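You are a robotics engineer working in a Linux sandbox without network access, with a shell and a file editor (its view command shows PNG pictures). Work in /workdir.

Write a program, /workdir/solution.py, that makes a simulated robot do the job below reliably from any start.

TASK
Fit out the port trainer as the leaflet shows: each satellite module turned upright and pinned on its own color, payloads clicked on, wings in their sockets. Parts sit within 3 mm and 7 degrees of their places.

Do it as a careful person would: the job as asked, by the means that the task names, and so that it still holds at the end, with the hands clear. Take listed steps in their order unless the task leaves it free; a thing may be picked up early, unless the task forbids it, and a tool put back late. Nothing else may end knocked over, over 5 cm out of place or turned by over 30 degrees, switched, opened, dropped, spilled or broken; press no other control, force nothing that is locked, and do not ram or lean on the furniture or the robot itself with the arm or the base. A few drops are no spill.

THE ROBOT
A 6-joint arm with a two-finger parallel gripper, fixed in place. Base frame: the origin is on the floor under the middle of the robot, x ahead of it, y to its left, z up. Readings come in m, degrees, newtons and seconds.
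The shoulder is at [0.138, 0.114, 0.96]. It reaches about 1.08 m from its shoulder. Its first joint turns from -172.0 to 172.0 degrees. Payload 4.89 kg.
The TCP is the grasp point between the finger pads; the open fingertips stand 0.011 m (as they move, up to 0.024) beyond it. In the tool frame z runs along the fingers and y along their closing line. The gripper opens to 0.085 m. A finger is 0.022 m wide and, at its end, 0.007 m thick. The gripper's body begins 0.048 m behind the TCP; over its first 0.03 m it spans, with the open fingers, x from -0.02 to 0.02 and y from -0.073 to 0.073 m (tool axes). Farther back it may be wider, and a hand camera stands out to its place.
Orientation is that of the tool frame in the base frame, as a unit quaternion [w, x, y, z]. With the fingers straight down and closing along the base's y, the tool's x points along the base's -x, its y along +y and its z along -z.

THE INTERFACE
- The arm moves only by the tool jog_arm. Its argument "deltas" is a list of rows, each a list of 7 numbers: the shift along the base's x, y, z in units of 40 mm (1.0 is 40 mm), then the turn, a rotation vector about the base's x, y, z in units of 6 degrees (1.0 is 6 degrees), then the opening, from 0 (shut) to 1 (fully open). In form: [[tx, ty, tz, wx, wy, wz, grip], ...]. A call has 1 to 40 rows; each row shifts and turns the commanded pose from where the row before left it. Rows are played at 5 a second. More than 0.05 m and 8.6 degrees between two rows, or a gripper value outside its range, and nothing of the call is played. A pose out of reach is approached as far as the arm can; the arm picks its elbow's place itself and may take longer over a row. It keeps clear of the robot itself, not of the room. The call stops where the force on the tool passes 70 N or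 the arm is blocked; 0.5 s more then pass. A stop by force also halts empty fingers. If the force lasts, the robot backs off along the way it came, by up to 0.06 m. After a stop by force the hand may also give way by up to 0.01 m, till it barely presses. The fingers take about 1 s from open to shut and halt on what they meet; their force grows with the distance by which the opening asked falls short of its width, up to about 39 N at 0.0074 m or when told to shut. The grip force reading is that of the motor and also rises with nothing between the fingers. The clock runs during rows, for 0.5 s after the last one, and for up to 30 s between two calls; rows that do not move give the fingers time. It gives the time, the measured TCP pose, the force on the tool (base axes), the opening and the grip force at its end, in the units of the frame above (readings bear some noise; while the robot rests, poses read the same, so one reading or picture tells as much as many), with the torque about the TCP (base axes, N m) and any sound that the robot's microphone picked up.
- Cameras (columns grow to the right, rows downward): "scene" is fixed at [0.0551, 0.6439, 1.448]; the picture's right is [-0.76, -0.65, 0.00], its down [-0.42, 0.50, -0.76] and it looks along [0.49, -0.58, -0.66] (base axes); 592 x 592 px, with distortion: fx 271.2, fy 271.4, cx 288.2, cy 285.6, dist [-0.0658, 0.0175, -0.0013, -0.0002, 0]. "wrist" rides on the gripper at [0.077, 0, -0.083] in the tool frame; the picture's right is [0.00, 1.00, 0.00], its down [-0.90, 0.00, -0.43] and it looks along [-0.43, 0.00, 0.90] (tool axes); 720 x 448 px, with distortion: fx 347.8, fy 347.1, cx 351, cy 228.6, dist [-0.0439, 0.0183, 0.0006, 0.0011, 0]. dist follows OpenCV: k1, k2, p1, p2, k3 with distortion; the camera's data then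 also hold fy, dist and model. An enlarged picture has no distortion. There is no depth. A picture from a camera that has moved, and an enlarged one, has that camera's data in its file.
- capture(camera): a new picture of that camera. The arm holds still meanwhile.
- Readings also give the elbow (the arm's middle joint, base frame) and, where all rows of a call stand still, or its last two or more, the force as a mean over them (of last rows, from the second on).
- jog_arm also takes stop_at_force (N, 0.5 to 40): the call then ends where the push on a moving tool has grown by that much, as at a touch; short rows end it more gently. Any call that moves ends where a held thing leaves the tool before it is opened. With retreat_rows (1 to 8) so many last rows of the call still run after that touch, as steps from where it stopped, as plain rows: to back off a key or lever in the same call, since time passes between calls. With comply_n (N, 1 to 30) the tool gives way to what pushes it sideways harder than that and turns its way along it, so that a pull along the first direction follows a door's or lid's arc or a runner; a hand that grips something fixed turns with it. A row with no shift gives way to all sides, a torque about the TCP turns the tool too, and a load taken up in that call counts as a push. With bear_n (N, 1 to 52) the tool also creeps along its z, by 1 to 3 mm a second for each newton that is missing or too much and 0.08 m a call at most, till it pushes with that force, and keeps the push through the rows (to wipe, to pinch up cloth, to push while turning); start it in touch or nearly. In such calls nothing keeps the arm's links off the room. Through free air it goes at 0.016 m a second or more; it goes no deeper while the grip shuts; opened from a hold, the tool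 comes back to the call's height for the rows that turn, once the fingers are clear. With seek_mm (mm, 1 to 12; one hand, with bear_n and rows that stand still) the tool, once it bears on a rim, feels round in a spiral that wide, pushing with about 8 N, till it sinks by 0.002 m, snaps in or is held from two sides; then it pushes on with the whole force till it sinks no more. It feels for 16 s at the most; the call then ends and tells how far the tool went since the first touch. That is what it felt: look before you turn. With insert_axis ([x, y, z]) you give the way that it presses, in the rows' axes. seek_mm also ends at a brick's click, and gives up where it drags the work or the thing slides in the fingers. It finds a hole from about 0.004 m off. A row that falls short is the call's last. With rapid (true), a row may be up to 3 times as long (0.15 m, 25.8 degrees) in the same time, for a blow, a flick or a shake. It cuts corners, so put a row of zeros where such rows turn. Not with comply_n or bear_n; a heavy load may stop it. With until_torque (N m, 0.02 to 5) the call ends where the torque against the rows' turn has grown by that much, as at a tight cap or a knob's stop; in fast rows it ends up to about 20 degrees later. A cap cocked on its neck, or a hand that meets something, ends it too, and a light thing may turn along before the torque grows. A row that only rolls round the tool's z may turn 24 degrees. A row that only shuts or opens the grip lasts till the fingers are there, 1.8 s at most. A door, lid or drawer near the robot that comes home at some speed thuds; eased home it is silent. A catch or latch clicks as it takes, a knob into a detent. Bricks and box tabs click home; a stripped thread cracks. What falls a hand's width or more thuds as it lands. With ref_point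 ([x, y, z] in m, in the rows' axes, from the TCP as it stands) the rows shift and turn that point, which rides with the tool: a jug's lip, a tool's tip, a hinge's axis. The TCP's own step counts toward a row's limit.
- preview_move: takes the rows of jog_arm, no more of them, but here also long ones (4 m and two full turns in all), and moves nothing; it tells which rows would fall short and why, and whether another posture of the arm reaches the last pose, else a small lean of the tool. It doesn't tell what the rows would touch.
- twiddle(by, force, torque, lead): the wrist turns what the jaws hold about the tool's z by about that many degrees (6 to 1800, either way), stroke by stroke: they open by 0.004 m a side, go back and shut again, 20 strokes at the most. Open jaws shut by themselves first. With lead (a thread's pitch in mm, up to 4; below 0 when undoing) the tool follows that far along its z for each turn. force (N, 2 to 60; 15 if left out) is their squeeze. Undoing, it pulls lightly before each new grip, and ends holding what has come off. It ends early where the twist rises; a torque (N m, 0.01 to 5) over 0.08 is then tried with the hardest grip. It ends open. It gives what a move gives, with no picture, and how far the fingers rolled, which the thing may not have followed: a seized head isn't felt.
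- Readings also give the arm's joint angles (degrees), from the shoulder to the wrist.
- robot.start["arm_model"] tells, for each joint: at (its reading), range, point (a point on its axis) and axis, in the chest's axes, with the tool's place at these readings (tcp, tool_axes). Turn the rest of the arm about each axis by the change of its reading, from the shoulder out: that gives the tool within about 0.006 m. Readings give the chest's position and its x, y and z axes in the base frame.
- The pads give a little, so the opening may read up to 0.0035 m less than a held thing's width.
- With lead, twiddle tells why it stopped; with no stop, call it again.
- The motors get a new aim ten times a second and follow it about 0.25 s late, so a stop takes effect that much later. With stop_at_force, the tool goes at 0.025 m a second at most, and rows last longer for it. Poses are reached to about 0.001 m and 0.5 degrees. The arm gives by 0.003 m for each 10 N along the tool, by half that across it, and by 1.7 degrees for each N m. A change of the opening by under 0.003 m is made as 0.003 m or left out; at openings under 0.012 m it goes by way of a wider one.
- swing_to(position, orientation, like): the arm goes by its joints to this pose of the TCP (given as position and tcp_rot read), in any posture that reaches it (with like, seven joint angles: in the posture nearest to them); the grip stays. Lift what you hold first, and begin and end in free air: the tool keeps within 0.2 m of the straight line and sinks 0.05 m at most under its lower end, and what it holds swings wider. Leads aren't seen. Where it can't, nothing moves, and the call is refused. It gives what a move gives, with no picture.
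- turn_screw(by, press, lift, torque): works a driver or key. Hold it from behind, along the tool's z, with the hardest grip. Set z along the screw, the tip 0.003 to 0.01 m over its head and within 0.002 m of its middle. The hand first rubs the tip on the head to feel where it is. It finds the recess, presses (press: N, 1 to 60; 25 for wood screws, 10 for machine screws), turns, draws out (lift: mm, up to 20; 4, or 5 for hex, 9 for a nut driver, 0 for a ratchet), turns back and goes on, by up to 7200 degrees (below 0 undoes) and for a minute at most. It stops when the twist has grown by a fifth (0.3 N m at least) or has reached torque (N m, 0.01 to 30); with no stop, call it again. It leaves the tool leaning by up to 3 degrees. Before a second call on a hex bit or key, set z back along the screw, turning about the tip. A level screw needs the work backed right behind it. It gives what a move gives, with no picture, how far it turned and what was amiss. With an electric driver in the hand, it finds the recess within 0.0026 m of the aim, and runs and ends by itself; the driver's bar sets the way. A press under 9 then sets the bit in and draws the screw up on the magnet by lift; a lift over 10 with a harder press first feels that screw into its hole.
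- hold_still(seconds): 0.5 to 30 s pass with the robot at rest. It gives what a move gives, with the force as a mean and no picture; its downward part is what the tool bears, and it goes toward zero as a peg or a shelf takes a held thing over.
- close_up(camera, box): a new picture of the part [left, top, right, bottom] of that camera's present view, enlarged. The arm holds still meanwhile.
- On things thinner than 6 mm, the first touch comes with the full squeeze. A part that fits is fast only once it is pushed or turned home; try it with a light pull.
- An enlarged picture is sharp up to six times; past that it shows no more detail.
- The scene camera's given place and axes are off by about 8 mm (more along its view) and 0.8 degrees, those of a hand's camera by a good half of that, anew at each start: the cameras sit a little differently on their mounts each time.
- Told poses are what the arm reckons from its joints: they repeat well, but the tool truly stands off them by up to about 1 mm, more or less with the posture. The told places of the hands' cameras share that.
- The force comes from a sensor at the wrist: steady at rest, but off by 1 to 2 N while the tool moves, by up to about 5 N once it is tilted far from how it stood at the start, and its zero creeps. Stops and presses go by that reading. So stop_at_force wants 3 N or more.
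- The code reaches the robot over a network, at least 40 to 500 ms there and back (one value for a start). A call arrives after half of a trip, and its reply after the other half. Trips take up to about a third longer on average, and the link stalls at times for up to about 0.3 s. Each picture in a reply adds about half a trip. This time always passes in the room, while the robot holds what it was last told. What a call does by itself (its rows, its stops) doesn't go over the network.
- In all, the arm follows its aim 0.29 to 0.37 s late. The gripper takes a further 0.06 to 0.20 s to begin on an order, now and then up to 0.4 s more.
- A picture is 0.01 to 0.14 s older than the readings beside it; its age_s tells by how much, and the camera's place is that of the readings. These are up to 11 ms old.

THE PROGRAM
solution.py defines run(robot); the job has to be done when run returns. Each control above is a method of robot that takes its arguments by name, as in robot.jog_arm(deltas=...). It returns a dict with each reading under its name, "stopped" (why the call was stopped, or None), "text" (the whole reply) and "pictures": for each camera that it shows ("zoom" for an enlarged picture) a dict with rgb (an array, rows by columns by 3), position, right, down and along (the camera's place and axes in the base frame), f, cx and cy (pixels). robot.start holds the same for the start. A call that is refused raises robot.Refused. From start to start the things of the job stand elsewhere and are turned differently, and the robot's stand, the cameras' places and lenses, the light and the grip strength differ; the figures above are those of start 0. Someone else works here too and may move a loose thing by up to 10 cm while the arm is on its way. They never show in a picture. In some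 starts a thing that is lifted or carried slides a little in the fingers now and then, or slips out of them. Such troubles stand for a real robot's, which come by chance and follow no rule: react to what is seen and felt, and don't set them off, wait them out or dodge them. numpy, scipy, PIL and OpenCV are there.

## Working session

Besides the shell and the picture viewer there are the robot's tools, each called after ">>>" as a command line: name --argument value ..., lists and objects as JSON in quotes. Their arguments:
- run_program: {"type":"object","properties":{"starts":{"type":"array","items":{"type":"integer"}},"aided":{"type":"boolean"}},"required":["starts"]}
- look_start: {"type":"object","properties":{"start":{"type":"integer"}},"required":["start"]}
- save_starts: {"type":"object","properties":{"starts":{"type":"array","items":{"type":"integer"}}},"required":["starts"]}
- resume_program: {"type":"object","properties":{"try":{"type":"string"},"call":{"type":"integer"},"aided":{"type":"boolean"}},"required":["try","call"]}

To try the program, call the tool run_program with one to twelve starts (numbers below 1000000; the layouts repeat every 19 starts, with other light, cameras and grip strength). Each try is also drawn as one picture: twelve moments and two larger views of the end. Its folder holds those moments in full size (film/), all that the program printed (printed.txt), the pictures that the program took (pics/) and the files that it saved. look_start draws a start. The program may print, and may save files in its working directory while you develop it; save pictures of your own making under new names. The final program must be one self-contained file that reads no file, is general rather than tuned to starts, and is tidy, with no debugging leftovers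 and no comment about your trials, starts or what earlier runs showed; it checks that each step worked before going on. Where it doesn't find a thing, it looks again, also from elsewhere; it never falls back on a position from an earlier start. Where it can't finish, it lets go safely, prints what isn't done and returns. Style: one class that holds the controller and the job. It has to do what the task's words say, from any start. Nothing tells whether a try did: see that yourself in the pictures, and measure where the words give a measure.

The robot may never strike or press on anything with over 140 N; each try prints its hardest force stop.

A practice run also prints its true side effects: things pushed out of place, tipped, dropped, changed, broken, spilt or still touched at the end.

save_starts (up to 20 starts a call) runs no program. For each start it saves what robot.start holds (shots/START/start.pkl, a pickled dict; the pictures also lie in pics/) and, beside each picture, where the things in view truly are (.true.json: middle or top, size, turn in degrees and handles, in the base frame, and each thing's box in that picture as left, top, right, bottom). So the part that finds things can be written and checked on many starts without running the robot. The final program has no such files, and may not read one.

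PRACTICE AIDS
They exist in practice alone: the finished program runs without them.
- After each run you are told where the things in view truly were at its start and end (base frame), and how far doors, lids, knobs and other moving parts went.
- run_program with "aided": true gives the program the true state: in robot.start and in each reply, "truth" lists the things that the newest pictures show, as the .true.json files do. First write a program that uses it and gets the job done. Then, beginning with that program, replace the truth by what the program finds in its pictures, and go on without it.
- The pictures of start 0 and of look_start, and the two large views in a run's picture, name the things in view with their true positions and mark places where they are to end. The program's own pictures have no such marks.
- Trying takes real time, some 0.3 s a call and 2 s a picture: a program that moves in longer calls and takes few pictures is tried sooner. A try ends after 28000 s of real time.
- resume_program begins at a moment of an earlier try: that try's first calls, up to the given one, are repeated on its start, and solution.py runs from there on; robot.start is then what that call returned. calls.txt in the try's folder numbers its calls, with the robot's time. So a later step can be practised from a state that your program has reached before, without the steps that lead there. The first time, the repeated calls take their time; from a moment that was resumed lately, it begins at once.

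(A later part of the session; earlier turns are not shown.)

View /workdir/pics/m1.png

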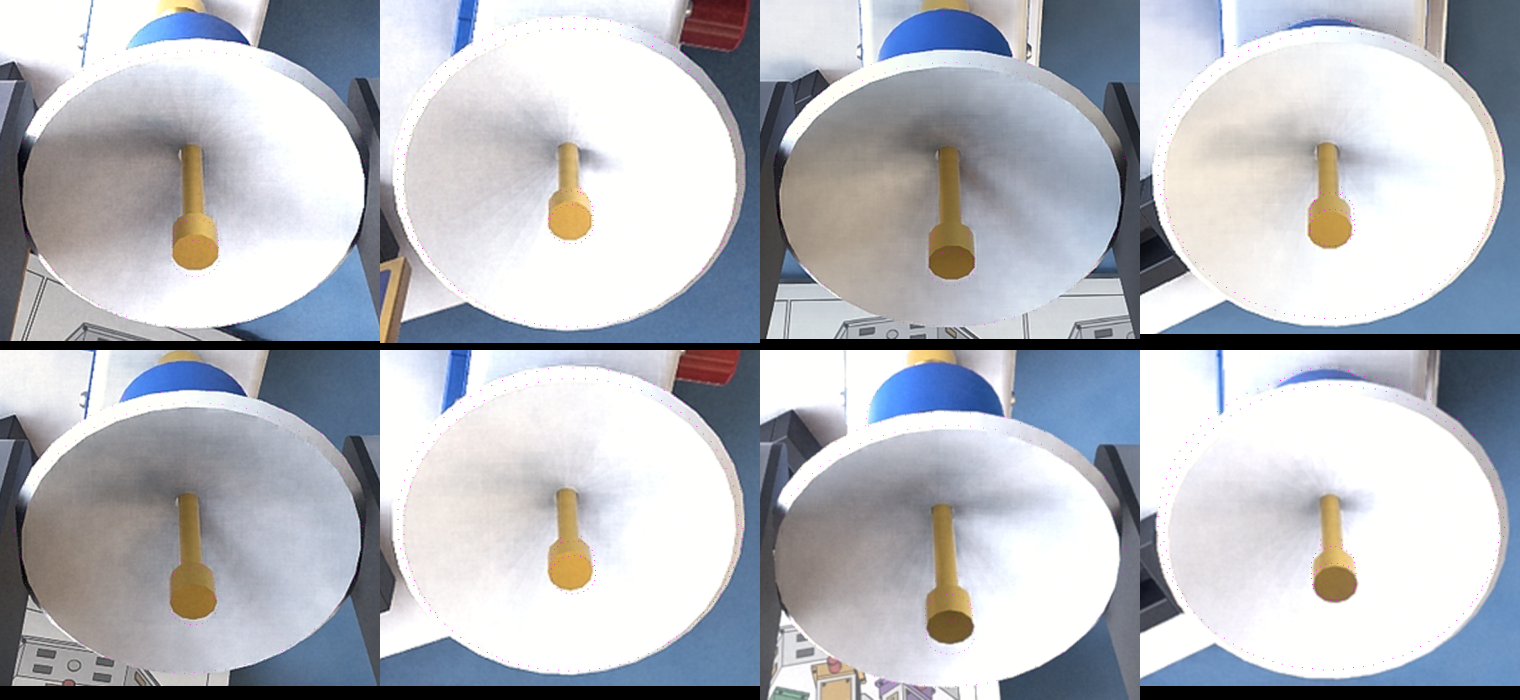

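```bash
cd /workdir && wc -l src/*.py && cat dev/build.sh && cat src/a_geom.py src/b_models.py
```

```text
  224 src/a_geom.py
  102 src/b_models.py
  322 src/c_vision.py
  109 src/d_arm.py
   90 src/e_parts.py
  697 src/f_job.py
   54 src/z_dev.py
 1598 total
#!/bin/bash
# build.sh [statefile]  -> dev solution ; build.sh final -> clean solution
cd /workdir
if [ "$1" = final ]; then cat src/[a-y]_*.py | grep -v '#DEV' | sed 's/#FINAL //' > solution.py
else cat src/[a-z]_*.py > solution.py
  if [ -n "$1" ]; then python -c "print('_D.resume =',repr(open('$1','rb').read()))" >> solution.py; fi
fi
python -m py_compile solution.py && wc -l solution.py
from contextlib import suppress
from functools import lru_cache
from itertools import product
from operator import attrgetter, itemgetter
from types import SimpleNamespace as Record

import cv2
import numpy as np
from numpy.linalg import norm
from scipy.ndimage import gaussian_filter1d
from scipy.spatial import ConvexHull
from scipy.spatial.distance import cdist
from scipy.spatial.transform import Rotation

X, Y, Z = np.eye(3)
CUBE = np.array(list(product((-1, 1), repeat=3)))
NOTHING = np.empty((0, 3))
first, cost_of = itemgetter(0), attrgetter("cost")


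# ---------------------------------------------------------------- poses

def shift(*xyz):
    pose = np.eye(4)
    pose[:3, 3] = np.ravel(xyz)
    return pose


def turn(axis, degrees):
    pose = np.eye(4)
    pose[:3, :3] = cv2.Rodrigues(np.radians(np.asarray(axis, float) * degrees))[0]
    return pose


def frame(x, z, origin=(0, 0, 0)):
    """The pose with this z axis whose x axis is nearest to x."""
    z = unit(z)
    x = unit(x - z * (x @ z))
    pose = shift(origin)
    pose[:3, :3] = np.column_stack([x, np.cross(z, x), z])
    return pose


def unit(v):
    return v / np.maximum(norm(v, axis=-1, keepdims=True), 1e-12)


def inverse(pose):
    out = np.eye(4)
    out[:3, :3] = pose[:3, :3].T
    out[:3, 3] = -pose[:3, 3] @ pose[:3, :3]
    return out


def carry(pose, points):
    return np.asarray(points) @ pose[:3, :3].T + pose[:3, 3]


def nudged(pose, twist):
    """The pose shifted by twist[:3] and turned about its own origin by twist[3:]."""
    out = turn(twist[3:], 1) @ pose
    out[:3, 3] = pose[:3, 3] + twist[:3]
    return out


def twist_to(start, goal):
    spin = Rotation.from_matrix(goal[:3, :3] @ start[:3, :3].T).as_rotvec(degrees=True)
    return np.concatenate([goal[:3, 3] - start[:3, 3], spin])


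def line(start, goal, pace, swing=8.0):
    """Poses from start (left out) to goal, at most pace mm and swing degrees apart."""
    twist = twist_to(start, goal)
    count = int(max(norm(twist[:3]) / pace, norm(twist[3:]) / swing)) + 1
    return [nudged(start, twist * k / count) for k in range(1, count + 1)]


def distance(a, b):
    return norm(a[:3, 3] - b[:3, 3])


def angle(a, b):
    return np.degrees(np.arccos(np.clip(unit(a) @ unit(b), -1, 1)))


def heading(v):
    return np.degrees(np.arctan2(v[1], v[0]))


# ---------------------------------------------------------------- shapes, built of convex solids

def solid(points, paint, pose=None, face=None):
    """The hull of the points. With face, only the outline of the side that looks that way counts."""
    points = np.asarray(points, float)
    if pose is not None:
        points = carry(pose, points)
        face = None if face is None else pose[:3, :3] @ face
    hull = ConvexHull(points)
    normals = hull.equations[:, :3]
    edges = []
    for i, (corners, neighbours) in enumerate(zip(hull.simplices, hull.neighbors)):
        for k, j in enumerate(neighbours):
            wanted = face is None or max(normals[i] @ face, normals[j] @ face) > 0.99
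            if i < j and wanted and normals[i] @ normals[j] < 0.9999:
                edges.append((points[corners[k - 1]], points[corners[k - 2]], normals[i], normals[j]))
    planes = hull.equations[np.unique(hull.equations.round(4) + 0.0, axis=0, return_index=True)[1]]
    corners = points[hull.vertices]
    middle = (corners.min(0) + corners.max(0)) / 2
    return Record(paint=paint, planes=planes, edges=edges, corners=corners, middle=middle, flat=face is not None, detail=1,
                  radius=norm(corners - middle, axis=1).max(),
                  triangles=points[hull.simplices], normals=normals)


def span(size):
    return (-size / 2, size / 2) if np.isscalar(size) else size


def box(x, y, z, paint, pose=None, face=None):
    """Each of x, y and z is a pair of bounds, or a size about zero."""
    return solid(list(product(span(x), span(y), span(z))), paint, pose, face)


def rounded_box(x, y, z, radius, paint):
    arc = [(np.cos(a), np.sin(a)) for a in np.radians([0, 22.5, 45, 67.5, 90])]
    ball = radius * np.array([np.roll([c, s, 0], k) for c, s in arc for k in range(3)])
    bounds = np.array([span(x), span(y), span(z)])
    core = np.ptp(bounds, axis=1) / 2 - radius
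    return solid(np.vstack([bounds.mean(1) + signs * (core + ball) for signs in product((-1, 1), repeat=3)]), paint)


def lathe(profile, paint, pose=None, sides=24, face=None):
    """A body of revolution about z; the profile lists (radius, z)."""
    angles = np.arange(sides) * 2 * np.pi / sides
    return solid([(r * np.cos(a), r * np.sin(a), z) for r, z in profile for a in angles], paint, pose, face)


def disc(radius, z, paint, pose=None, sides=24, way=1):
    return lathe([(radius, z), (radius, z + 0.05 * way)], paint, pose, sides, Z * way)


def shape(solids, pitch=1.5, grain=2.5):
    """Solids with samples along their edges (every pitch) and over their skin (every grain)."""
    rows, paints = [], []
    for s in solids:
        for a, b, left, right in s.edges:
            length = norm(b - a)
            count = max(round(length * s.detail / pitch), int(length * s.detail > 0.5))
            rows += [(a + (b - a) * (k + 0.5) / count, (b - a) / length, left, right) for k in range(count)]
            paints += [s.paint] * count
    at, along, left, right = np.array(rows).transpose(1, 0, 2)
    edges = Record(at=at, along=along, left=left, right=right, paint=np.array(paints),
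                   crease=(left * right).sum(1) < 0.75)
    skin = []
    for s in solids:
        sides = s.triangles[:, 1:] - s.triangles[:, :1]
        area = np.cumsum(norm(np.cross(sides[:, 0], sides[:, 1]), axis=1)) / 2
        marks = np.arange(grain ** 2 / 2, area[-1], grain ** 2)
        which = np.searchsorted(area, marks)
        uv = np.arange(1, len(marks) + 1)[:, None] * [0.7548777, 0.5698403] % 1
        uv = np.where(uv.sum(1, keepdims=True) > 1, 1 - uv, uv)
        spots = s.triangles[which, 0] + np.einsum("nk,nkd->nd", uv, sides[which])
        outside = gap_to(solids, spots + 0.03 * s.normals[which]) > 0
        skin += [(p, n, s.paint) for p, n in zip(spots[outside], s.normals[which][outside])]
    spots, normals, paints = map(np.array, zip(*skin))
    corners = np.vstack([s.corners for s in solids])
    middle = (corners.min(0) + corners.max(0)) / 2
    return Record(solids=solids, bulk=[s for s in solids if not s.flat], edges=edges, grain=grain,
                  skin=Record(at=spots, normal=normals, paint=paints), corners=corners[ConvexHull(corners).vertices],
                  probes=np.vstack([corners, at, spots]), middle=middle, extent=np.ptp(corners, axis=0),
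                  radius=norm(corners - middle, axis=1).max())


def gap_to(solids, points):
    """A lower bound on each point's distance from the solids; below zero inside them."""
    gap = np.full(len(points), np.inf)
    for s in solids:
        gap = np.minimum(gap, (points @ s.planes[:, :3].T + s.planes[:, 3]).max(1))
    return gap


def gap_within(form, pose, points, margins, limit):
    """The least gap between a body and balls about the points, as far as it is under the limit."""
    offsets = points - carry(pose, form.middle)
    near = np.einsum("nd,nd->n", offsets, offsets) < (form.radius + margins + max(limit, 0)) ** 2
    if not near.any():
        return limit
    points, margins = carry(inverse(pose), points[near]), margins[near]
    near = (abs(points - form.middle) - form.extent / 2).max(1) - margins < limit
    points, margins = points[near], margins[near]
    gaps = gap_to(form.bulk, points)
    large = (margins > 10) & (gaps > 0) & (gaps - margins < limit)
    if large.any():
        gaps[large] = cdist(points[large], form.probes).min(1)
    return (gaps - margins).min(initial=limit)


def apart(form, pose, bodies, gap=-3.5):
    """Whether a shape at this pose keeps this gap from the bodies."""
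    points = carry(pose, form.skin.at[::5])
    return all(gap_within(*body, points, np.zeros(len(points)), gap + 1) > gap for body in bodies)


def hidden(bodies, eye, points, slack=0.3):
    """Which points the bodies, given as (shape, pose), hide from the eye."""
    blocked = np.zeros(len(points), bool)
    for form, pose in bodies:
        back = inverse(pose)
        start = carry(back, eye)
        rays = carry(back, points) - start
        reach = norm(rays, axis=1)
        rays = rays / reach[:, None]
        for s in [form] + form.solids:
            to_middle = s.middle - start
            near = np.flatnonzero(~blocked & (to_middle @ to_middle - (rays @ to_middle) ** 2 < s.radius ** 2))
            if s is form and not len(near):
                break
            if s is form or not len(near):
                continue
            slope = rays[near] @ s.planes[:, :3].T
            crossing = -(s.planes[:, :3] @ start + s.planes[:, 3] + 0.01) / np.where(abs(slope) < 1e-9, 1e-9, slope)
            enters = np.where(slope < -1e-9, crossing, 0).max(1)
            leaves = np.where(slope < -1e-9, np.inf, crossing).min(1)
            blocked[near] = (enters < leaves) & (enters < reach[near] - slack)
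    return blocked


# ---------------------------------------------------------------- the kit

DECK = 55
PORT_TOP = 73
PORT_RADIUS = 88
PORT_FACE = 22
PIN_HEIGHT = 65
PORTS = {"green": -90, "blue": 90, "gold": -150, "purple": 150}
SOCKET_RADIUS = 85
SOCKET_TOP = 69
SOCKETS = (30, -30)
WINDOW = -690


def station(azimuth, radius, height):
    """A place on the trainer, with x pointing outward."""
    return turn(Z, azimuth) @ shift(radius, 0, height)


def trainer_shape():
    solids = [lathe([(134.6, 0), (134.6, DECK)], "white", sides=6), lathe([(142.7, 0), (142.7, 4)], "white", sides=6),
              disc(50.2, DECK + 0.3, "white", sides=6)]
    for colour, azimuth in PORTS.items():
        place = station(azimuth, PORT_RADIUS, 0)
        solids += [box(43.6, 47.6, (DECK, PORT_TOP - 0.2), colour, place),
                   box(43.6, 61.7, (DECK, DECK + 3), colour, place),
                   box(19.2, 15.3, (PORT_TOP - 0.2, PORT_TOP - 0.15), "any", place, Z)]
        solids += [disc(3, 21.8 * way, "any", place @ shift(0, 0, PIN_HEIGHT) @ turn(Y, 90), way=way)
                   for way in (-1, 1)]
    for azimuth in SOCKETS:
        place = station(azimuth, SOCKET_RADIUS, 0)
        solids += [box(21.5, 28.5, (DECK, SOCKET_TOP), "black", place),
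                   box(10, 17, (SOCKET_TOP, SOCKET_TOP + 0.05), "black", place, Z)]
    return shape(solids, 2.0, 6.0)


def module_shape(colour):
    """Origin at the middle of the body, z towards the stud, x along the hole in the tang."""
    tang = list(product((-9, 9), (-7, 7), (-39.5, -25))) + list(product((-7.5, 7.5), (-5.5, 5.5), [-41]))
    solids = [rounded_box(34, 50, 50, 3, "white"), solid(tang, "brass"),
              lathe([(4.9, 25), (4.9, 31.8), (3.7, 33)], "brass")]
    for way in (-1, 1):
        solids += [box((17 * way, 17.3 * way), 38.1, 38.1, colour, face=X * way),
                   box(18.4, (25 * way, 25.3 * way), 32.1, "brass", face=Y * way),
                   disc(3.3, 9 * way, "any", shift(0, 0, -33) @ turn(Y, 90), way=way)]
    return shape(solids, grain=3.0)


def pin_shape():
    """Origin at the middle of the head, z away from the tip."""
    tip = lathe([(2, -44), (2.5, -47), (1, -51)], "any")
    tip.detail = 4
    return shape([lathe([(7.85, -8), (7.85, 7), (6.9, 8)], "red"), lathe([(2.5, -8), (2.5, -47), (1.5, -49)], "steel"), tip], 1.0, 1.5)


def telescope_shape():
    return shape([lathe([(12, 0), (12, 14)], "green"), lathe([(13, 14), (13, 18)], "green"),
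                  lathe([(11.5, 18), (11.5, 56)], "white"), disc(9.5, 56, "black"), disc(5.5, 0, "any", way=-1)], grain=2.0)


def thruster_shape():
    return shape([lathe([(12, 0), (12, 14)], "gold"), lathe([(6, 14), (17, 42)], "black"), disc(15.2, 42, "black"),
                  disc(5.5, 0, "any", way=-1)], grain=2.0)


def dish_shape():
    return shape([lathe([(12, 0), (12, 14)], "navy"), lathe([(6, 14), (6, 22)], "steel"),
                  lathe([(6, 22), (25, 31.5), (24, 33)], "white"), lathe([(1.5, 33), (1.5, 40)], "brass"),
                  lathe([(3, 40), (3, 44)], "brass"), disc(5.5, 0, "any", way=-1)], grain=2.0)


def wing_shape():
    """Origin at the end of the tang, z up the wing, x through its faces."""
    solids = [box(3.9, 49.9, (28, 127.8), "gold steel navy"), box(13.8, 23.6, (12, 28), "any"), box(9, 16, (0, 12), "any")]
    for way in (-1, 1):
        cells, strips = (1.9 * way, 2.05 * way), (1.9 * way, 2.1 * way)
        solids += [box(cells, 44.8, (31.9, 123.9), "navy", face=X * way), box(strips, 1.6, (31.9, 123.9), "any", face=X * way)]
        solids += [box(strips, 44.8, (z - 1, z + 1), "any", face=X * way) for z in (54.4, 77.9, 101.4)]
    return shape(solids, 2.0, 3.0)


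def leaflet_shape():
    return shape([solid([(x, y, z) for y in (-210, 210) for x, z in ((-96, 2), (90, 265), (96, 2))], "white")], 5.0, 14.0)


def pin_rack_shape(length):
    """Origin on the bench under the middle of the row of heads, x towards the tips."""
    return shape([box((10.5, 45), length + 46, (0, 14.5), "steel")], 5.0, 10.0)


def wing_rack_shape(length):
    sockets = [box(22, 29, (4, 18), "steel", shift(0, y, 0)) for y in span(length)]
    return shape([box(36, length + 54, (0, 4), "steel")] + sockets, 5.0, 10.0)


def resting(form, tilt, roll=0, height=0.0, round_part=True):
    """Poses all round with the z axis tilted by so much from the vertical and the lowest point at this height."""
    attitude = turn(Y, tilt) @ turn(Z, roll)
    lowered = shift(0, 0, height - carry(attitude, form.corners)[:, 2].min()) @ attitude
    return [turn(Z, yaw) @ lowered for yaw in range(0, 1 if round_part and tilt % 180 == 0 else 360, 15)]
```

```bash
cd /workdir && cat src/c_vision.py
```

```text
# ---------------------------------------------------------------- pictures

MAT_COLOUR = np.array([0.58, 0.78, 1.0])
ON_A_SURFACE = np.diag([10, 10, 0.7, 0.3, 0.3, 15.0])
ANYHOW = np.diag([10, 10, 10, 15, 15, 15.0])


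def read_picture(data, white):
    """A picture freed of distortion and colour cast, with its camera's told pose."""
    lens = np.array([[data["f"], 0, data["cx"]], [0, data.get("fy", data["f"]), data["cy"]], [0, 0, 1]])
    rgb = np.ascontiguousarray(data["rgb"])
    if data.get("dist") is not None:
        maps = cv2.initUndistortRectifyMap(lens, np.asarray(data["dist"], float), None, lens, rgb.shape[1::-1], cv2.CV_32F)
        rgb = cv2.remap(rgb, *maps, cv2.INTER_CUBIC, borderMode=cv2.BORDER_REPLICATE)
    told = frame(np.asarray(data["right"]), np.asarray(data["along"]), 1000 * np.asarray(data["position"]))
    return Record(rgb=np.minimum(rgb / white, 255).astype(np.float32), white=white, lens=lens, told=told, pose=told,
                  hand=[], maps={})


def colour_cast(rgb):
    """The colour of white, judged from the blue mat of the bench."""
    rgb = np.asarray(rgb, np.float32)
    hue, saturation, value = cv2.split(cv2.cvtColor(rgb, cv2.COLOR_RGB2HSV))
    mat = (abs(hue - 212) < 16) & (abs(saturation - 0.47) < 0.19) & (value > 70) & (value < 250)
    if mat.mean() < 0.01:
        return np.ones(3)
    white = np.median(rgb[mat] / value[mat][:, None], axis=0) / MAT_COLOUR
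    return white / white.max()


def project(view, points):
    """Pixels and depths."""
    local = (np.asarray(points) - view.pose[:3, 3]) @ view.pose[:3, :3]
    depth = np.maximum(local[..., 2], 1e-3)
    return (local @ view.lens[:2].T) / depth[..., None], depth


def within(view, pixels, border=2):
    return ((pixels >= border) & (pixels <= np.array(view.rgb.shape[1::-1]) - 1 - border)).all(-1)


def box_around(view, points):
    """A part of the view, in the view's own proportions, that holds the points."""
    pixels, whole = project(view, points)[0], np.array(view.rgb.shape[1::-1])
    size = whole * min((np.ptp(pixels, axis=0) / whole).max() + 0.08, 1)
    corner = np.clip((pixels.min(0) + pixels.max(0) - size) / 2, 0, whole - size)
    return [int(value) for value in (*corner, *(corner + size))]


def sample(image, pixels):
    pixels = np.asarray(pixels, np.float32)
    return cv2.remap(image, pixels[..., 0], pixels[..., 1], cv2.INTER_LINEAR, borderMode=cv2.BORDER_REPLICATE)


def ramp(value, zero, one):
    return np.clip((value - zero) / (one - zero), 0, 1)


def likeness(rgb, paint):
    """How well each colour suits a paint, or a blend of several, from 0 to 1."""
    if " " in paint:
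        return np.minimum(sum(likeness(rgb, one) for one in paint.split()), 1)
    hue, saturation, value = cv2.split(cv2.cvtColor(np.asarray(rgb, np.float32), cv2.COLOR_RGB2HSV))
    saturation = saturation * (1 + 0.5 * ramp(rgb.min(-1), 140, 200) * ramp(value, 240, 255))
    if paint == "any":
        return np.ones_like(hue)
    if paint == "white":
        return ramp(saturation, 0.30, 0.18) * ramp(value, 70, 115)
    if paint == "steel":
        return ramp(saturation, 0.34, 0.22) * ramp(value, 45, 75)
    if paint == "black":
        return ramp(value, 115, 80) * ramp(saturation * value, 34, 20)
    if paint == "navy":
        deep = ramp(hue, 204, 214) * ramp(saturation, 0.50, 0.62)
        glossy = ramp((hue - 212) * saturation, 2.5, 4) * ramp(saturation, 0.14, 0.22)
        return np.maximum(deep, glossy) * ramp(hue, 258, 248) * ramp(value, 15, 35)
    centre, width, pale, full = {"red": (355, 14, 0.25, 0.40), "gold": (40, 20, 0.24, 0.40), "brass": (65, 50, 0.08, 0.18),
                                 "green": (145, 35, 0.16, 0.30), "blue": (212, 18, 0.20, 0.34),
                                 "purple": (275, 25, 0.20, 0.32)}[paint]
    return ramp(abs((hue - centre + 180) % 360 - 180), width + 10, width) * ramp(saturation, pale, full) * ramp(value, 15, 35)


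def paint_map(view, paint):
    """The likeness of each pixel to a paint; navy is closed over the strips between a wing's cells."""
    if paint not in view.maps:
        chart = likeness(cv2.GaussianBlur(view.rgb, (0, 0), 0.8), paint)
        view.maps[paint] = cv2.morphologyEx(chart, cv2.MORPH_CLOSE, np.ones((9, 9))) if paint == "navy" else chart
    return view.maps[paint]


def visible_edges(view, form, pose, others):
    """The samples of a body's edges that show in the view, with their outward normals in the picture."""
    e, eye = form.edges, view.pose[:3, 3]
    sight = unit(carry(inverse(pose), eye) - e.at)
    left, right = (sight * e.left).sum(1), (sight * e.right).sum(1)
    outline = left * right < 0
    points = carry(pose, e.at)
    index = np.flatnonzero((outline | (e.crease & (np.minimum(left, right) > 0.1))) & within(view, project(view, points)[0], 4))
    index = index[~hidden([(form, pose)] + others + view.hand, eye, points[index])]
    pixels = project(view, points[index])[0]
    tangent = unit(project(view, carry(pose, e.at[index] + 0.1 * e.along[index]))[0] - pixels)
    normal = tangent[:, ::-1] * [1, -1]
    across = np.cross(sight[index], e.along[index])
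    across *= np.sign((across * (e.left + e.right)[index]).sum(1))[:, None]
    outward = project(view, carry(pose, e.at[index] + 0.1 * across))[0] - pixels
    normal *= np.where((normal * outward).sum(1) < 0, -1, 1)[:, None]
    return Record(view=view, at=e.at[index], paint=e.paint[index], outline=outline[index], pixels=pixels, normal=normal)


def trace_edges(view, form, pose, others, reach):
    """Adds to each visible edge sample the likeliest steps in colour within reach (mm) across it."""
    seen = visible_edges(view, form, pose, others)
    if len(seen.at) < 8:
        return None
    seen.scale = view.lens[0, 0] / np.median(project(view, carry(pose, seen.at))[1])
    step = max(0.5, reach * seen.scale / 24, seen.scale / 12)
    half = int(max(reach * seen.scale, 2.5) / step) + 6
    offsets = np.arange(-half, half + 1) * step
    lines = seen.pixels[:, None] + offsets[:, None] * seen.normal[:, None]
    tangent = seen.normal[:, None, ::-1] * [1, -1] * max(0.7, 0.3 * seen.scale)
    colours = np.mean([sample(view.rgb, lines + k * tangent) for k in range(-2, 3)], axis=0)
    slope = norm(gaussian_filter1d(colours, 1.4, axis=1, order=1, mode="nearest"), axis=2)
    like = np.ones(slope.shape)
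    for paint in set(seen.paint):
        like[seen.paint == paint] = likeness(colours[seen.paint == paint], paint)
    inner, outer = like[:, :-10], like[:, 10:]
    fitting = (0.1 + 0.9 * inner) * np.where(seen.outline[:, None], 1 - 0.5 * outer, 0.05 + 0.45 * outer)
    before, here, after = slope[:, 4:-6], slope[:, 5:-5], slope[:, 6:-4]
    strength = np.where((here > before) & (here >= after), fitting * here ** 2 / (here ** 2 + 16), 0)
    summit = offsets[5:-5] + step * (after - before) / np.maximum(2 * (2 * here - before - after), 1e-6)
    best = np.argsort(-strength, axis=1)[:, :4]
    seen.strength = np.take_along_axis(strength, best, 1)
    seen.offset = np.where(seen.strength > 0, np.take_along_axis(summit, best, 1), 0)
    return seen


def edge_pull(seen, pose, camera, blur):
    """For each traced sample: its place, its misfit (mm), the way that lessens it, and its weight."""
    view = Record(pose=camera, lens=seen.view.lens)
    points = carry(pose, seen.at)
    pixels, depth = project(view, points)
    misses = (seen.offset - ((pixels - seen.pixels) * seen.normal).sum(1)[:, None]) / seen.scale
    weights = seen.strength * np.exp(-0.5 * (misses / max(blur, 0.7 / seen.scale)) ** 2)
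    total = weights.sum(1)
    flat = seen.normal * view.lens[[0, 1], [0, 1]]
    way = np.column_stack([flat, -(seen.normal * (pixels - view.lens[:2, 2])).sum(1)]) / depth[:, None] / seen.scale
    return points, (weights * misses).sum(1) / (total + 1e-9), way @ camera[:3, :3].T, total / (total + 0.15)


def levers(points, way, pivot):
    """How a misfit changes with a twist (mm, degrees) about the pivot."""
    return np.hstack([way, np.radians(np.cross(points - pivot, way))])


def fit_pose(views, form, pose, freedom, others=(), reach=5.0):
    """Moves a body till its edges lie on those in the views.

    The rows of freedom are the twists about its middle that are allowed, each as large as is plausible.
    Returns the pose and the share of the outline that was matched.
    """
    start, amounts, matched = pose @ shift(form.middle), np.zeros(len(freedom)), 0.0
    for radius in [r for r in (12.0, 8.0, 5.0, 3.0, 1.8) if r < reach * 1.01] + [1.0, 0.7]:
        traces = [t for t in (trace_edges(v, form, pose, list(others), radius) for v in views) if t]
        if not traces:
            return pose, 0.0
        for blur in radius * np.array([0.6, 0.5, 0.4, 0.33, 0.33]):
            normal, pull, outline = np.eye(len(freedom)), -amounts, []
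            for seen in traces:
                points, miss, way, weight = edge_pull(seen, pose, seen.view.pose, blur)
                outline.append(weight[seen.outline])
                rows = levers(points, way, carry(pose, form.middle)) @ freedom.T
                weight = weight / (2 * max(blur, 0.7 / seen.scale)) ** 2
                normal, pull = normal + rows.T * weight @ rows, pull + rows.T @ (weight * miss)
            amounts = amounts + np.linalg.solve(normal, pull)
            pose = nudged(start, amounts @ freedom) @ shift(-form.middle)
            matched = np.mean(np.concatenate(outline + [[0]]) > 0.4)
    return pose, matched


def fit_mount(views, form, pose, mount, freedom, radii):
    """Fits a fixed body's pose together with the error in how the camera sits on its mount."""
    for radius in radii:
        for view in views:
            view.pose = view.told @ mount
        traces = [t for t in (trace_edges(v, form, pose, [], radius) for v in views) if t]
        for blur in radius * np.array([0.6, 0.5, 0.4, 0.33, 0.33]):
            normal, pull = np.diag([1.0] * len(freedom) + [0.1] * 3 + [4.0] * 3) * blur ** 2, np.zeros(len(freedom) + 6)
            for seen in traces:
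                camera = seen.view.told @ mount
                points, miss, way, weight = edge_pull(seen, pose, camera, blur)
                rows = np.hstack([levers(points, way, pose[:3, 3]) @ freedom.T,
                                  -levers(carry(inverse(camera), points), way @ camera[:3, :3], 0)])
                normal, pull = normal + rows.T * weight @ rows, pull + rows.T @ (weight * miss)
            change = np.linalg.solve(normal, pull)
            pose, mount = nudged(pose, change[:-6] @ freedom), mount @ nudged(np.eye(4), change[-6:])
    for view in views:
        view.pose = view.told @ mount
    return pose, mount


def visible_skin(view, form, pose):
    """The skin samples that a body alone would show, each weighted by how squarely it faces the camera."""
    points = carry(pose, form.skin.at)
    facing = (unit(view.pose[:3, 3] - points) * (form.skin.normal @ pose[:3, :3].T)).sum(1)
    index = np.flatnonzero((facing > 0.1) & (form.skin.paint != "any"))
    index = index[~hidden([(form, pose)], view.pose[:3, 3], points[index])]
    return points[index], facing[index], form.skin.paint[index]


def share_shown(view, form, pose, others):
    """How much of a body the view shows; little of a flat one that is seen on edge."""
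    points, facing, _ = visible_skin(view, form, pose)
    shown = within(view, project(view, points)[0]) & ~hidden(others + view.hand, view.pose[:3, 3], points)
    return facing[shown].sum() / max(facing.sum(), (form.skin.paint != "any").sum() / 5.5)


def resemblance(view, form, pose, others, slides=((0, 0),)):
    """How well a body's paints show within its outlines and end there, for each slide (pixels) of its image."""
    points, facing, paints = visible_skin(view, form, pose)
    pixels, depth = project(view, points)
    shown = within(view, pixels) & ~hidden(others + view.hand, view.pose[:3, 3], points)
    slides = np.asarray(slides)[:, None]
    if shown.sum() < 10:
        return np.zeros(len(slides))
    seen = visible_edges(view, form, pose, others)
    step = seen.normal * max(1.8 * view.lens[0, 0] / np.median(depth), 1.8)
    score, total = 0, 0
    for paint in set(paints[shown]):
        chart, area, rim = paint_map(view, paint), shown & (paints == paint), seen.outline & (seen.paint == paint)
        filled = sample(chart, pixels[area] + slides) @ facing[area] / facing[area].sum()
        spilt = sample(chart, (seen.pixels + step)[rim] + slides).mean(1) if rim.any() else 0.5
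        weight = np.sqrt(facing[area].sum()) * (0.4 if paint in ("steel", "brass") else 1)
        score, total = score + weight * np.sqrt(0.02 + filled * (1 - 0.85 * spilt)), total + weight
    return (score / total) ** 2


def agreement(views, form, pose, others):
    """The resemblance over all views, each counting by how much of the body it shows."""
    shares = [(view, share_shown(view, form, pose, others)) for view in views]
    total = sum(share * resemblance(view, form, pose, others)[0] for view, share in shares if share > 0.15)
    return total / max(sum(share for _, share in shares if share > 0.15), 0.6)


def best_fit(views, form, starts, freedom, others, keep=3, reach=5.0, doubt=lambda pose: 0):
    """Fits a body from the most promising starting poses; returns the best score, less any doubt, and its pose."""
    if len(starts) > keep:
        starts = sorted(starts, key=lambda pose: doubt(pose) - agreement(views, form, pose, others))[:keep]
    fits = [fit_pose(views, form, pose, freedom, others, reach) for pose in starts]
    scored = [(agreement(views, form, pose, others) * np.sqrt(matched) - doubt(pose), pose) for pose, matched in fits]
    return max(scored, key=first, default=(0.0, None))


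def in_axes_of(pose, freedom):
    """Twists given in the axes of a pose, in those of the base."""
    return np.asarray(freedom) @ np.kron(np.eye(2), pose[:3, :3].T)


def blobs(view, paint, known):
    """The middles (pixels) and areas of the patches of a paint that the known bodies do not explain."""
    explained = np.zeros(view.rgb.shape[:2], np.uint8)
    for form, pose in known + view.hand:
        for s in form.solids:
            pixels, depth = project(view, carry(pose, s.corners))
            if paint in s.paint and depth.min() > 10:
                cv2.fillConvexPoly(explained, cv2.convexHull(pixels.round().astype(np.int32)), 1)
    patches = cv2.morphologyEx((paint_map(view, paint) > 0.5).astype(np.uint8), cv2.MORPH_OPEN, np.ones((3, 3)))
    patches &= 1 - cv2.dilate(explained, np.ones((5, 5)))
    _, _, stats, middles = cv2.connectedComponentsWithStats(patches, connectivity=4)
    return list(zip(middles[1:], stats[1:, cv2.CC_STAT_AREA]))


def ray_at_height(view, pixel, height):
    ray = view.pose[:3, :3] @ np.linalg.solve(view.lens, [*pixel, 1])
    return view.pose[:3, 3] + ray * (height - view.pose[2, 3]) / min(ray[2], -1e-3)


def guess_poses(view, form, paints, rests, known, plausible):
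    """Poses in which a body would account for a patch of one of its paints, the likeliest first.

    The rests are poses at the right height; plausible tells whether one of them can be at a place.
    """
    guesses = []
    slides = np.array(list(product((0, -1, 1, -2, 2), repeat=2)), float)
    for paint in paints:
        for (pixel, area), rest in product(blobs(view, paint, known), rests):
            middle = carry(rest, form.middle)
            place = ray_at_height(view, pixel, middle[2])
            pose, scale = shift(place - middle) @ rest, view.lens[0, 0] / project(view, place)[1]
            size = area / (scale * form.grain) ** 2
            if not 0.015 < size / (form.skin.paint == paint).sum() < 0.9 or not plausible(pose):
                continue
            points, facing, kinds = visible_skin(view, form, pose)
            facing = facing * (kinds == paint)
            if not 0.3 * facing.sum() < size < 2 * facing.sum():
                continue
            middle = facing @ points / facing.sum()
            pose = shift(ray_at_height(view, pixel, middle[2]) - middle) @ pose
            spread = slides * scale * np.clip(form.radius / 15, 1.5, 8)
            scores = resemblance(view, form, pose, [], spread)
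            change = ray_at_height(view, pixel + spread[scores.argmax()], middle[2]) - ray_at_height(view, pixel, middle[2])
            guesses.append((scores.max(), shift(change) @ pose))
    return sorted(guesses, key=first, reverse=True)


def guess_leaflet(views, trainer):
    """The pose of the leaflet behind the trainer, from its white lower edge on the mat, and how plain that edge is."""
    along = np.linspace(-200, 200, 16)
    paper = [(-90, y, 10) for y in along] + [(x, y, 1.4 * (x + 97)) for x in (-84, -76, -68) for y in (-203, 203)]
    mat = [(-104, y, 0) for y in along] + [(x, y, 0) for x in (-96, -90, -84) for y in (-226, 226)]
    places = carry(trainer, list(product(range(200, 450, 6), range(-400, 401, 12), [0])))
    guesses = []
    for yaw in range(-45, 46, 3):
        points = places[:, None] + carry(turn(Z, yaw), paper + mat)
        scores = 0
        for view in views:
            pixels = project(view, points)[0]
            whiteness = (sample(paint_map(view, "white") - paint_map(view, "blue"), pixels)) * within(view, pixels)
            scores = scores + np.minimum(whiteness[:, :len(paper)], -whiteness[:, len(paper):]).clip(0).mean(1) / len(views)
        guesses.append((scores.max(), shift(places[scores.argmax()]) @ turn(Z, yaw)))
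    return max(guesses, key=first)
```

```bash
cd /workdir && cat src/d_arm.py src/e_parts.py
```

```text
# ---------------------------------------------------------------- the arm and the hand

SHOULDER = np.array([60.0, 0, 960])
UPPER_ARM, FOREARM, SIDE_STEP, WRIST_LINK, TOOL_LENGTH = 425, 392, 134, 100, 242
JOINT_RANGE = np.array([[-165, 165], [-90, 108], [7, 162], [-60, 265], [20, 160], [-172, 172]])
ARM_RADIUS = 46
FULL_OPENING = 85
CAMERA = frame(Y, np.array([-0.431, 0, 0.902]), (77, 0, -83))
DOWN = frame(-X, -Z)


def arm_at(joints):
    """The tool's pose at these joint angles, and points along the core of the forearm and wrist."""
    base, shoulder, elbow, pitch, swivel, roll = joints
    bend = shift(SHOULDER) @ turn(Z, base) @ turn(Y, shoulder) @ shift(0, 0, UPPER_ARM) @ turn(Y, elbow)
    wrist = bend @ shift(0, SIDE_STEP, FOREARM) @ turn(Y, -pitch)
    tool = wrist @ shift(WRIST_LINK, 0, 0) @ turn(X, 90 - swivel) @ DOWN @ turn(Z, roll) @ shift(0, 0, TOOL_LENGTH)
    core = [carry(bend, np.outer(np.linspace(0, FOREARM, 12), Z)), carry(wrist, np.outer(range(-150, 1, 25), Y)),
            carry(wrist, np.outer(range(-20, 101, 20), X)), carry(tool, np.outer(range(-265, -200, 20), Z))]
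    return tool, np.vstack(core)


def joints_for(tool):
    """The joint angles that give this pose in the elbow-up posture, or None."""
    wrist = tool[:3, 3] - TOOL_LENGTH * tool[:3, 2] - SHOULDER
    base = heading(wrist) - np.degrees(np.arcsin(SIDE_STEP / max(np.hypot(*wrist[:2]), SIDE_STEP)))
    plane = turn(Z, base)[:3, :3]
    wrist, x, z = wrist @ plane, tool[:3, 0] @ plane, tool[:3, 2] @ plane
    link = unit(np.array([-z[2], 0, z[0]]))
    out, _, up = wrist - WRIST_LINK * link
    cosine = (out ** 2 + up ** 2 - UPPER_ARM ** 2 - FOREARM ** 2) / (2 * UPPER_ARM * FOREARM)
    elbow = np.arccos(min(max(cosine, -1), 1))
    shoulder = np.arctan2(out, up) - np.arctan2(FOREARM * np.sin(elbow), UPPER_ARM + FOREARM * cosine)
    pitch = shoulder + elbow - np.arctan2(-link[2], link[0])
    roll = np.arctan2(link @ (tool[:3, 1] @ plane), -link @ x)
    joints = np.array([base, *np.degrees([shoulder, elbow, pitch, np.arccos(min(max(z[1], -1), 1)), roll])])
    return joints if ((JOINT_RANGE[:, 0] <= joints) & (joints <= JOINT_RANGE[:, 1])).all() else None


def awkwardness(tool):
    """A cost for working at this pose: it grows with the tool's tilt and near the ends of the joints' ranges."""
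    joints = joints_for(tool) if tool[2, 2] < -0.2 else None
    if joints is None:
        return np.inf
    spare = abs(JOINT_RANGE - joints[:, None]).min(1)
    if spare.min() < 4:
        return np.inf
    return 1.5 * (1 + tool[2, 2]) + 0.4 * (joints[5] / 170) ** 2 + ramp(spare, 16, 4).sum()


def sweep(start, goal, arc, pace):
    """Poses at half pace from start to goal, the tool turning as it would if each joint moved evenly.

    With arc 0 the TCP goes straight, with 1 as the joints would take it. Empty where an end is out of reach.
    """
    begin, end = joints_for(start), joints_for(goal)
    if begin is None or end is None:
        return []
    count = 2
    while True:
        poses = [start]
        for share in (1 - np.cos(np.linspace(0, np.pi, 2 * count + 1)[1:-1])) / 4 + np.arange(1, 2 * count) / (4 * count):
            pose = arm_at(begin + share * (end - begin))[0]
            pose[:3, 3] = arc * pose[:3, 3] + (1 - arc) * (start + share * (goal - start))[:3, 3]
            poses.append(pose)
        poses.append(goal)
        steps = np.array([twist_to(a, b) for a, b in zip(poses[::2], poses[2::2])])
        excess = max(norm(steps[:, :3], axis=1).max() / pace, norm(steps[:, 3:], axis=1).max() / 8.2)
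        if excess <= 1:
            return poses[1:]
        count = int(count * excess) + 1


def standoff(tool):
    """Where the hand waits before it reaches for this pose."""
    return tool @ shift(0, 0, -68 / max(-tool[2, 2], 0.5))


def fingertip(opening):
    """How far the fingertips stand beyond the TCP."""
    return np.sqrt(57.15 ** 2 - (opening / 2 - 5.2) ** 2) - 32.4


@lru_cache(maxsize=None)
def hand_shape(opening):
    """The gripper with its camera; .fingers is the part that the camera can see."""
    tip, half = fingertip(opening), opening / 2

    def link(width, side, *pivots):
        ring = [(7 * np.cos(a), 7 * np.sin(a)) for a in np.radians(range(0, 360, 45))]
        return solid([(x, side * (y + dy), z + dz) for x in span(width) for y, z in pivots for dy, dz in ring], "black")

    body = [lathe([(38, -205), (38, -98)], "black", sides=12), box((-56, -30), 28, (-121, -82), "black"),
            solid([(x, y * side, z) for x in (-16, 16) for side in (-1, 1) for y, z in ((20, -48), (43, -85), (38, -98))], "black"),
            box(28, 28, (-30, -1), "black", CAMERA), box(12, (0, 55), (-22, -8), "black", CAMERA)]
    fingers = []
    for side in (-1, 1):
        knuckle, outer_knuckle = (half + 7.5, tip - 44.5), (half + 26, tip - 51)
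        pad = [(x * way, side * y, z) for way in (-1, 1) for y in (half, half + 7)
               for x, z in ((11, tip - 37.5), (11, tip - 1), (10, tip))]
        fingers += [solid(pad, "black"), box(15, (side * (half + 7), side * (half + 14.5)), (tip - 48, tip - 6), "black"),
                    link(38, side, knuckle, (12.7, -77)), link(28, side, knuckle, outer_knuckle),
                    link(28, side, outer_knuckle, (57 + 0.11 * opening, -65 - 0.27 * opening))]
    form = shape(body + fingers, 5.0, 7.0)
    form.fingers = Record(solids=fingers, middle=form.middle, radius=form.radius)
    form.allowance = 3 * ramp(form.probes[:, 2], tip - 15, tip - 60)
    return form


# ---------------------------------------------------------------- the parts, and how to hold them

LEANS = range(-165, 181, 15)
HALF_TURNS = [turn(Z, 0), turn(Z, 180)]
ANY_TURN = [turn(Z, roll) for roll in range(0, 360, 10)]


def new_hold(width, centre, depth, lean, risk=0.0, fitting=None, spare=14, aside=0.0):
    """A grip across the y axis of a frame (centre) on the part, with the tool leaning from that frame's z axis.

    The fingertips reach depth beyond the centre. With a negative lean the camera is on the side of the part's
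    leading end. Risk is the cost of carrying by this hold, and fitting that of inserting by it.
    """
    if fitting is None:
        fitting = (lean / 60) ** 2 + 1.5 * ramp(lean, 10, 40) if abs(lean) <= 75 else np.inf
    tool = centre @ turn(Y, lean) @ DOWN @ shift(aside, 0, depth - fingertip(width))
    return Record(tool=tool, width=width, opening=round(width + spare), risk=risk, fitting=fitting,
                  lean=lean,  #DEV
                  )


def new_seat(pose, host=None, depth=0, left_out=0, snaps=False):
    """A place for a part: on a host, or in the base frame. The part goes in by depth along its -z.

    The fingers bring it to within left_out of that place.
    """
    return Record(pose=pose, host=host, depth=depth, left_out=left_out, snaps=snaps)


def new_part(name, form, paints, turns, holds, seat, rests, racked=(), after=None):
    """Turns are the part's symmetries, rests its poses on a level surface, and racked those in its rack."""
    return Record(name=name, form=form, paints=paints, turns=turns, holds=holds, seat=seat, rests=rests, racked=list(racked),
                  after=after, pose=None, last_seen=None, clues=[], snapped=False, fitted=False, given_up=False)


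def aligned(part, pose, goal):
    """The goal, turned within the part's symmetry to be nearest to the pose."""
    if part.turns is ANY_TURN:
        return frame(pose[:3, 0] + 1e-6 * goal[:3, 0], goal[:3, 2], goal[:3, 3])
    return max((goal @ roll for roll in part.turns), key=lambda option: option[:3, 0] @ pose[:3, 0])


def module(colour, trainer):
    form = module_shape(colour)
    holds = [new_hold(width, turn(Z, side), depth, lean, risk, spare=spare) for lean in LEANS
             for width, side in ((50.5, 0), (34.5, 90)) for depth, spare, risk in ((9, 14, 0), (3, 10, 1), (-5, 7, 2.5))]
    holds += [new_hold(74, shift(0, 0, -4) @ turn(X, 90), 7, lean, 3, np.inf, 11) for lean in LEANS]
    seat = new_seat(station(PORTS[colour], PORT_RADIUS, PORT_TOP + 25), trainer, 16)
    return new_part(colour + " module", form, [colour], HALF_TURNS, holds, seat, resting(form, 90) + resting(form, 90, 90))


def pin(colour, form, trainer, after):
    holds = [new_hold(16, np.eye(4), 5, lean * way, abs(lean - 100) / 30, 0 if 90 <= lean * way <= 105 else np.inf, 6, 3.5 * way)
             for lean in (60, 75, 90, 100, 105, 120, 135, 150) for way in (1, -1)]
    seat = new_seat(station(PORTS[colour], PORT_RADIUS + PORT_FACE + 8, PIN_HEIGHT) @ turn(Y, 90), trainer, 43, 20)
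    rests = resting(form, 90) + resting(form, 81) + resting(form, 180)
    return new_part(colour + " pin", form, ["red"], ANY_TURN, holds, seat, rests, resting(form, 120), after)


def payload(name, form, paints, tilts, width, height, host):
    holds = [new_hold(width, shift(0, 0, height), depth, lean, risk, spare=spare) for lean in [*LEANS, -52, -38]
             for depth, spare, risk in ((16, 14, 0), (10, 12, 0.7), (4, 8, 2))]
    rests = [pose for tilt in tilts for pose in resting(form, tilt)]
    return new_part(name, form, paints, ANY_TURN, holds, new_seat(shift(0, 0, 25), host, 8, snaps=True), rests, after=host)


def wing(name, azimuth, form, trainer):
    holds = [new_hold(50, shift(0, 0, 110), 12, lean) for lean in range(-45, 46, 15)]
    for lean, (height, bite, risk) in product((-120, -90, -75, -60, -45, -30, 30, 45, 60, 75, 90, 120),
                                              ((42, 4.4, 3), (42, 10, 2), (70, 10, 1), (100, 10, 1))):
        corner_beyond_plate = (bite - 10.3 * abs(np.cos(np.radians(lean)))) / abs(np.sin(np.radians(lean)))
        holds.append(new_hold(50, shift(0, 0, height), corner_beyond_plate, lean, risk))
    holds += [new_hold(4, shift(0, 0, 100) @ turn(Z, 90), 0, lean, 4, spare=18) for lean in range(-135, 136, 15)]
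    seat = new_seat(station(azimuth, SOCKET_RADIUS, SOCKET_TOP - 12), trainer, 12)
    return new_part(name, form, ["navy"], HALF_TURNS, holds, seat, resting(form, 92.9), resting(form, 0, height=6, round_part=False))


def kit():
    """The trainer and the groups of parts, each in the order of the leaflet."""
    trainer = Record(name="trainer", form=trainer_shape(), pose=None)
    green, blue, gold, _ = modules = [module(colour, trainer) for colour in PORTS]
    pin_form, wing_form = pin_shape(), wing_shape()
    return Record(trainer=trainer, modules=modules,
                  pins=[pin(colour, pin_form, trainer, after) for colour, after in zip(PORTS, modules)],
                  payloads=[payload("telescope", telescope_shape(), ["green", "white"], (0, 90, 180), 23, 40, green),
                            payload("thruster", thruster_shape(), ["gold", "black"], (0, 83.2, 180), 34, 41, gold),
                            payload("dish", dish_shape(), ["white", "navy"], (0, 67.6, 152.4), 50, 32, blue)],
                  wings=[wing("left wing", SOCKETS[0], wing_form, trainer), wing("right wing", SOCKETS[1], wing_form, trainer)])
```

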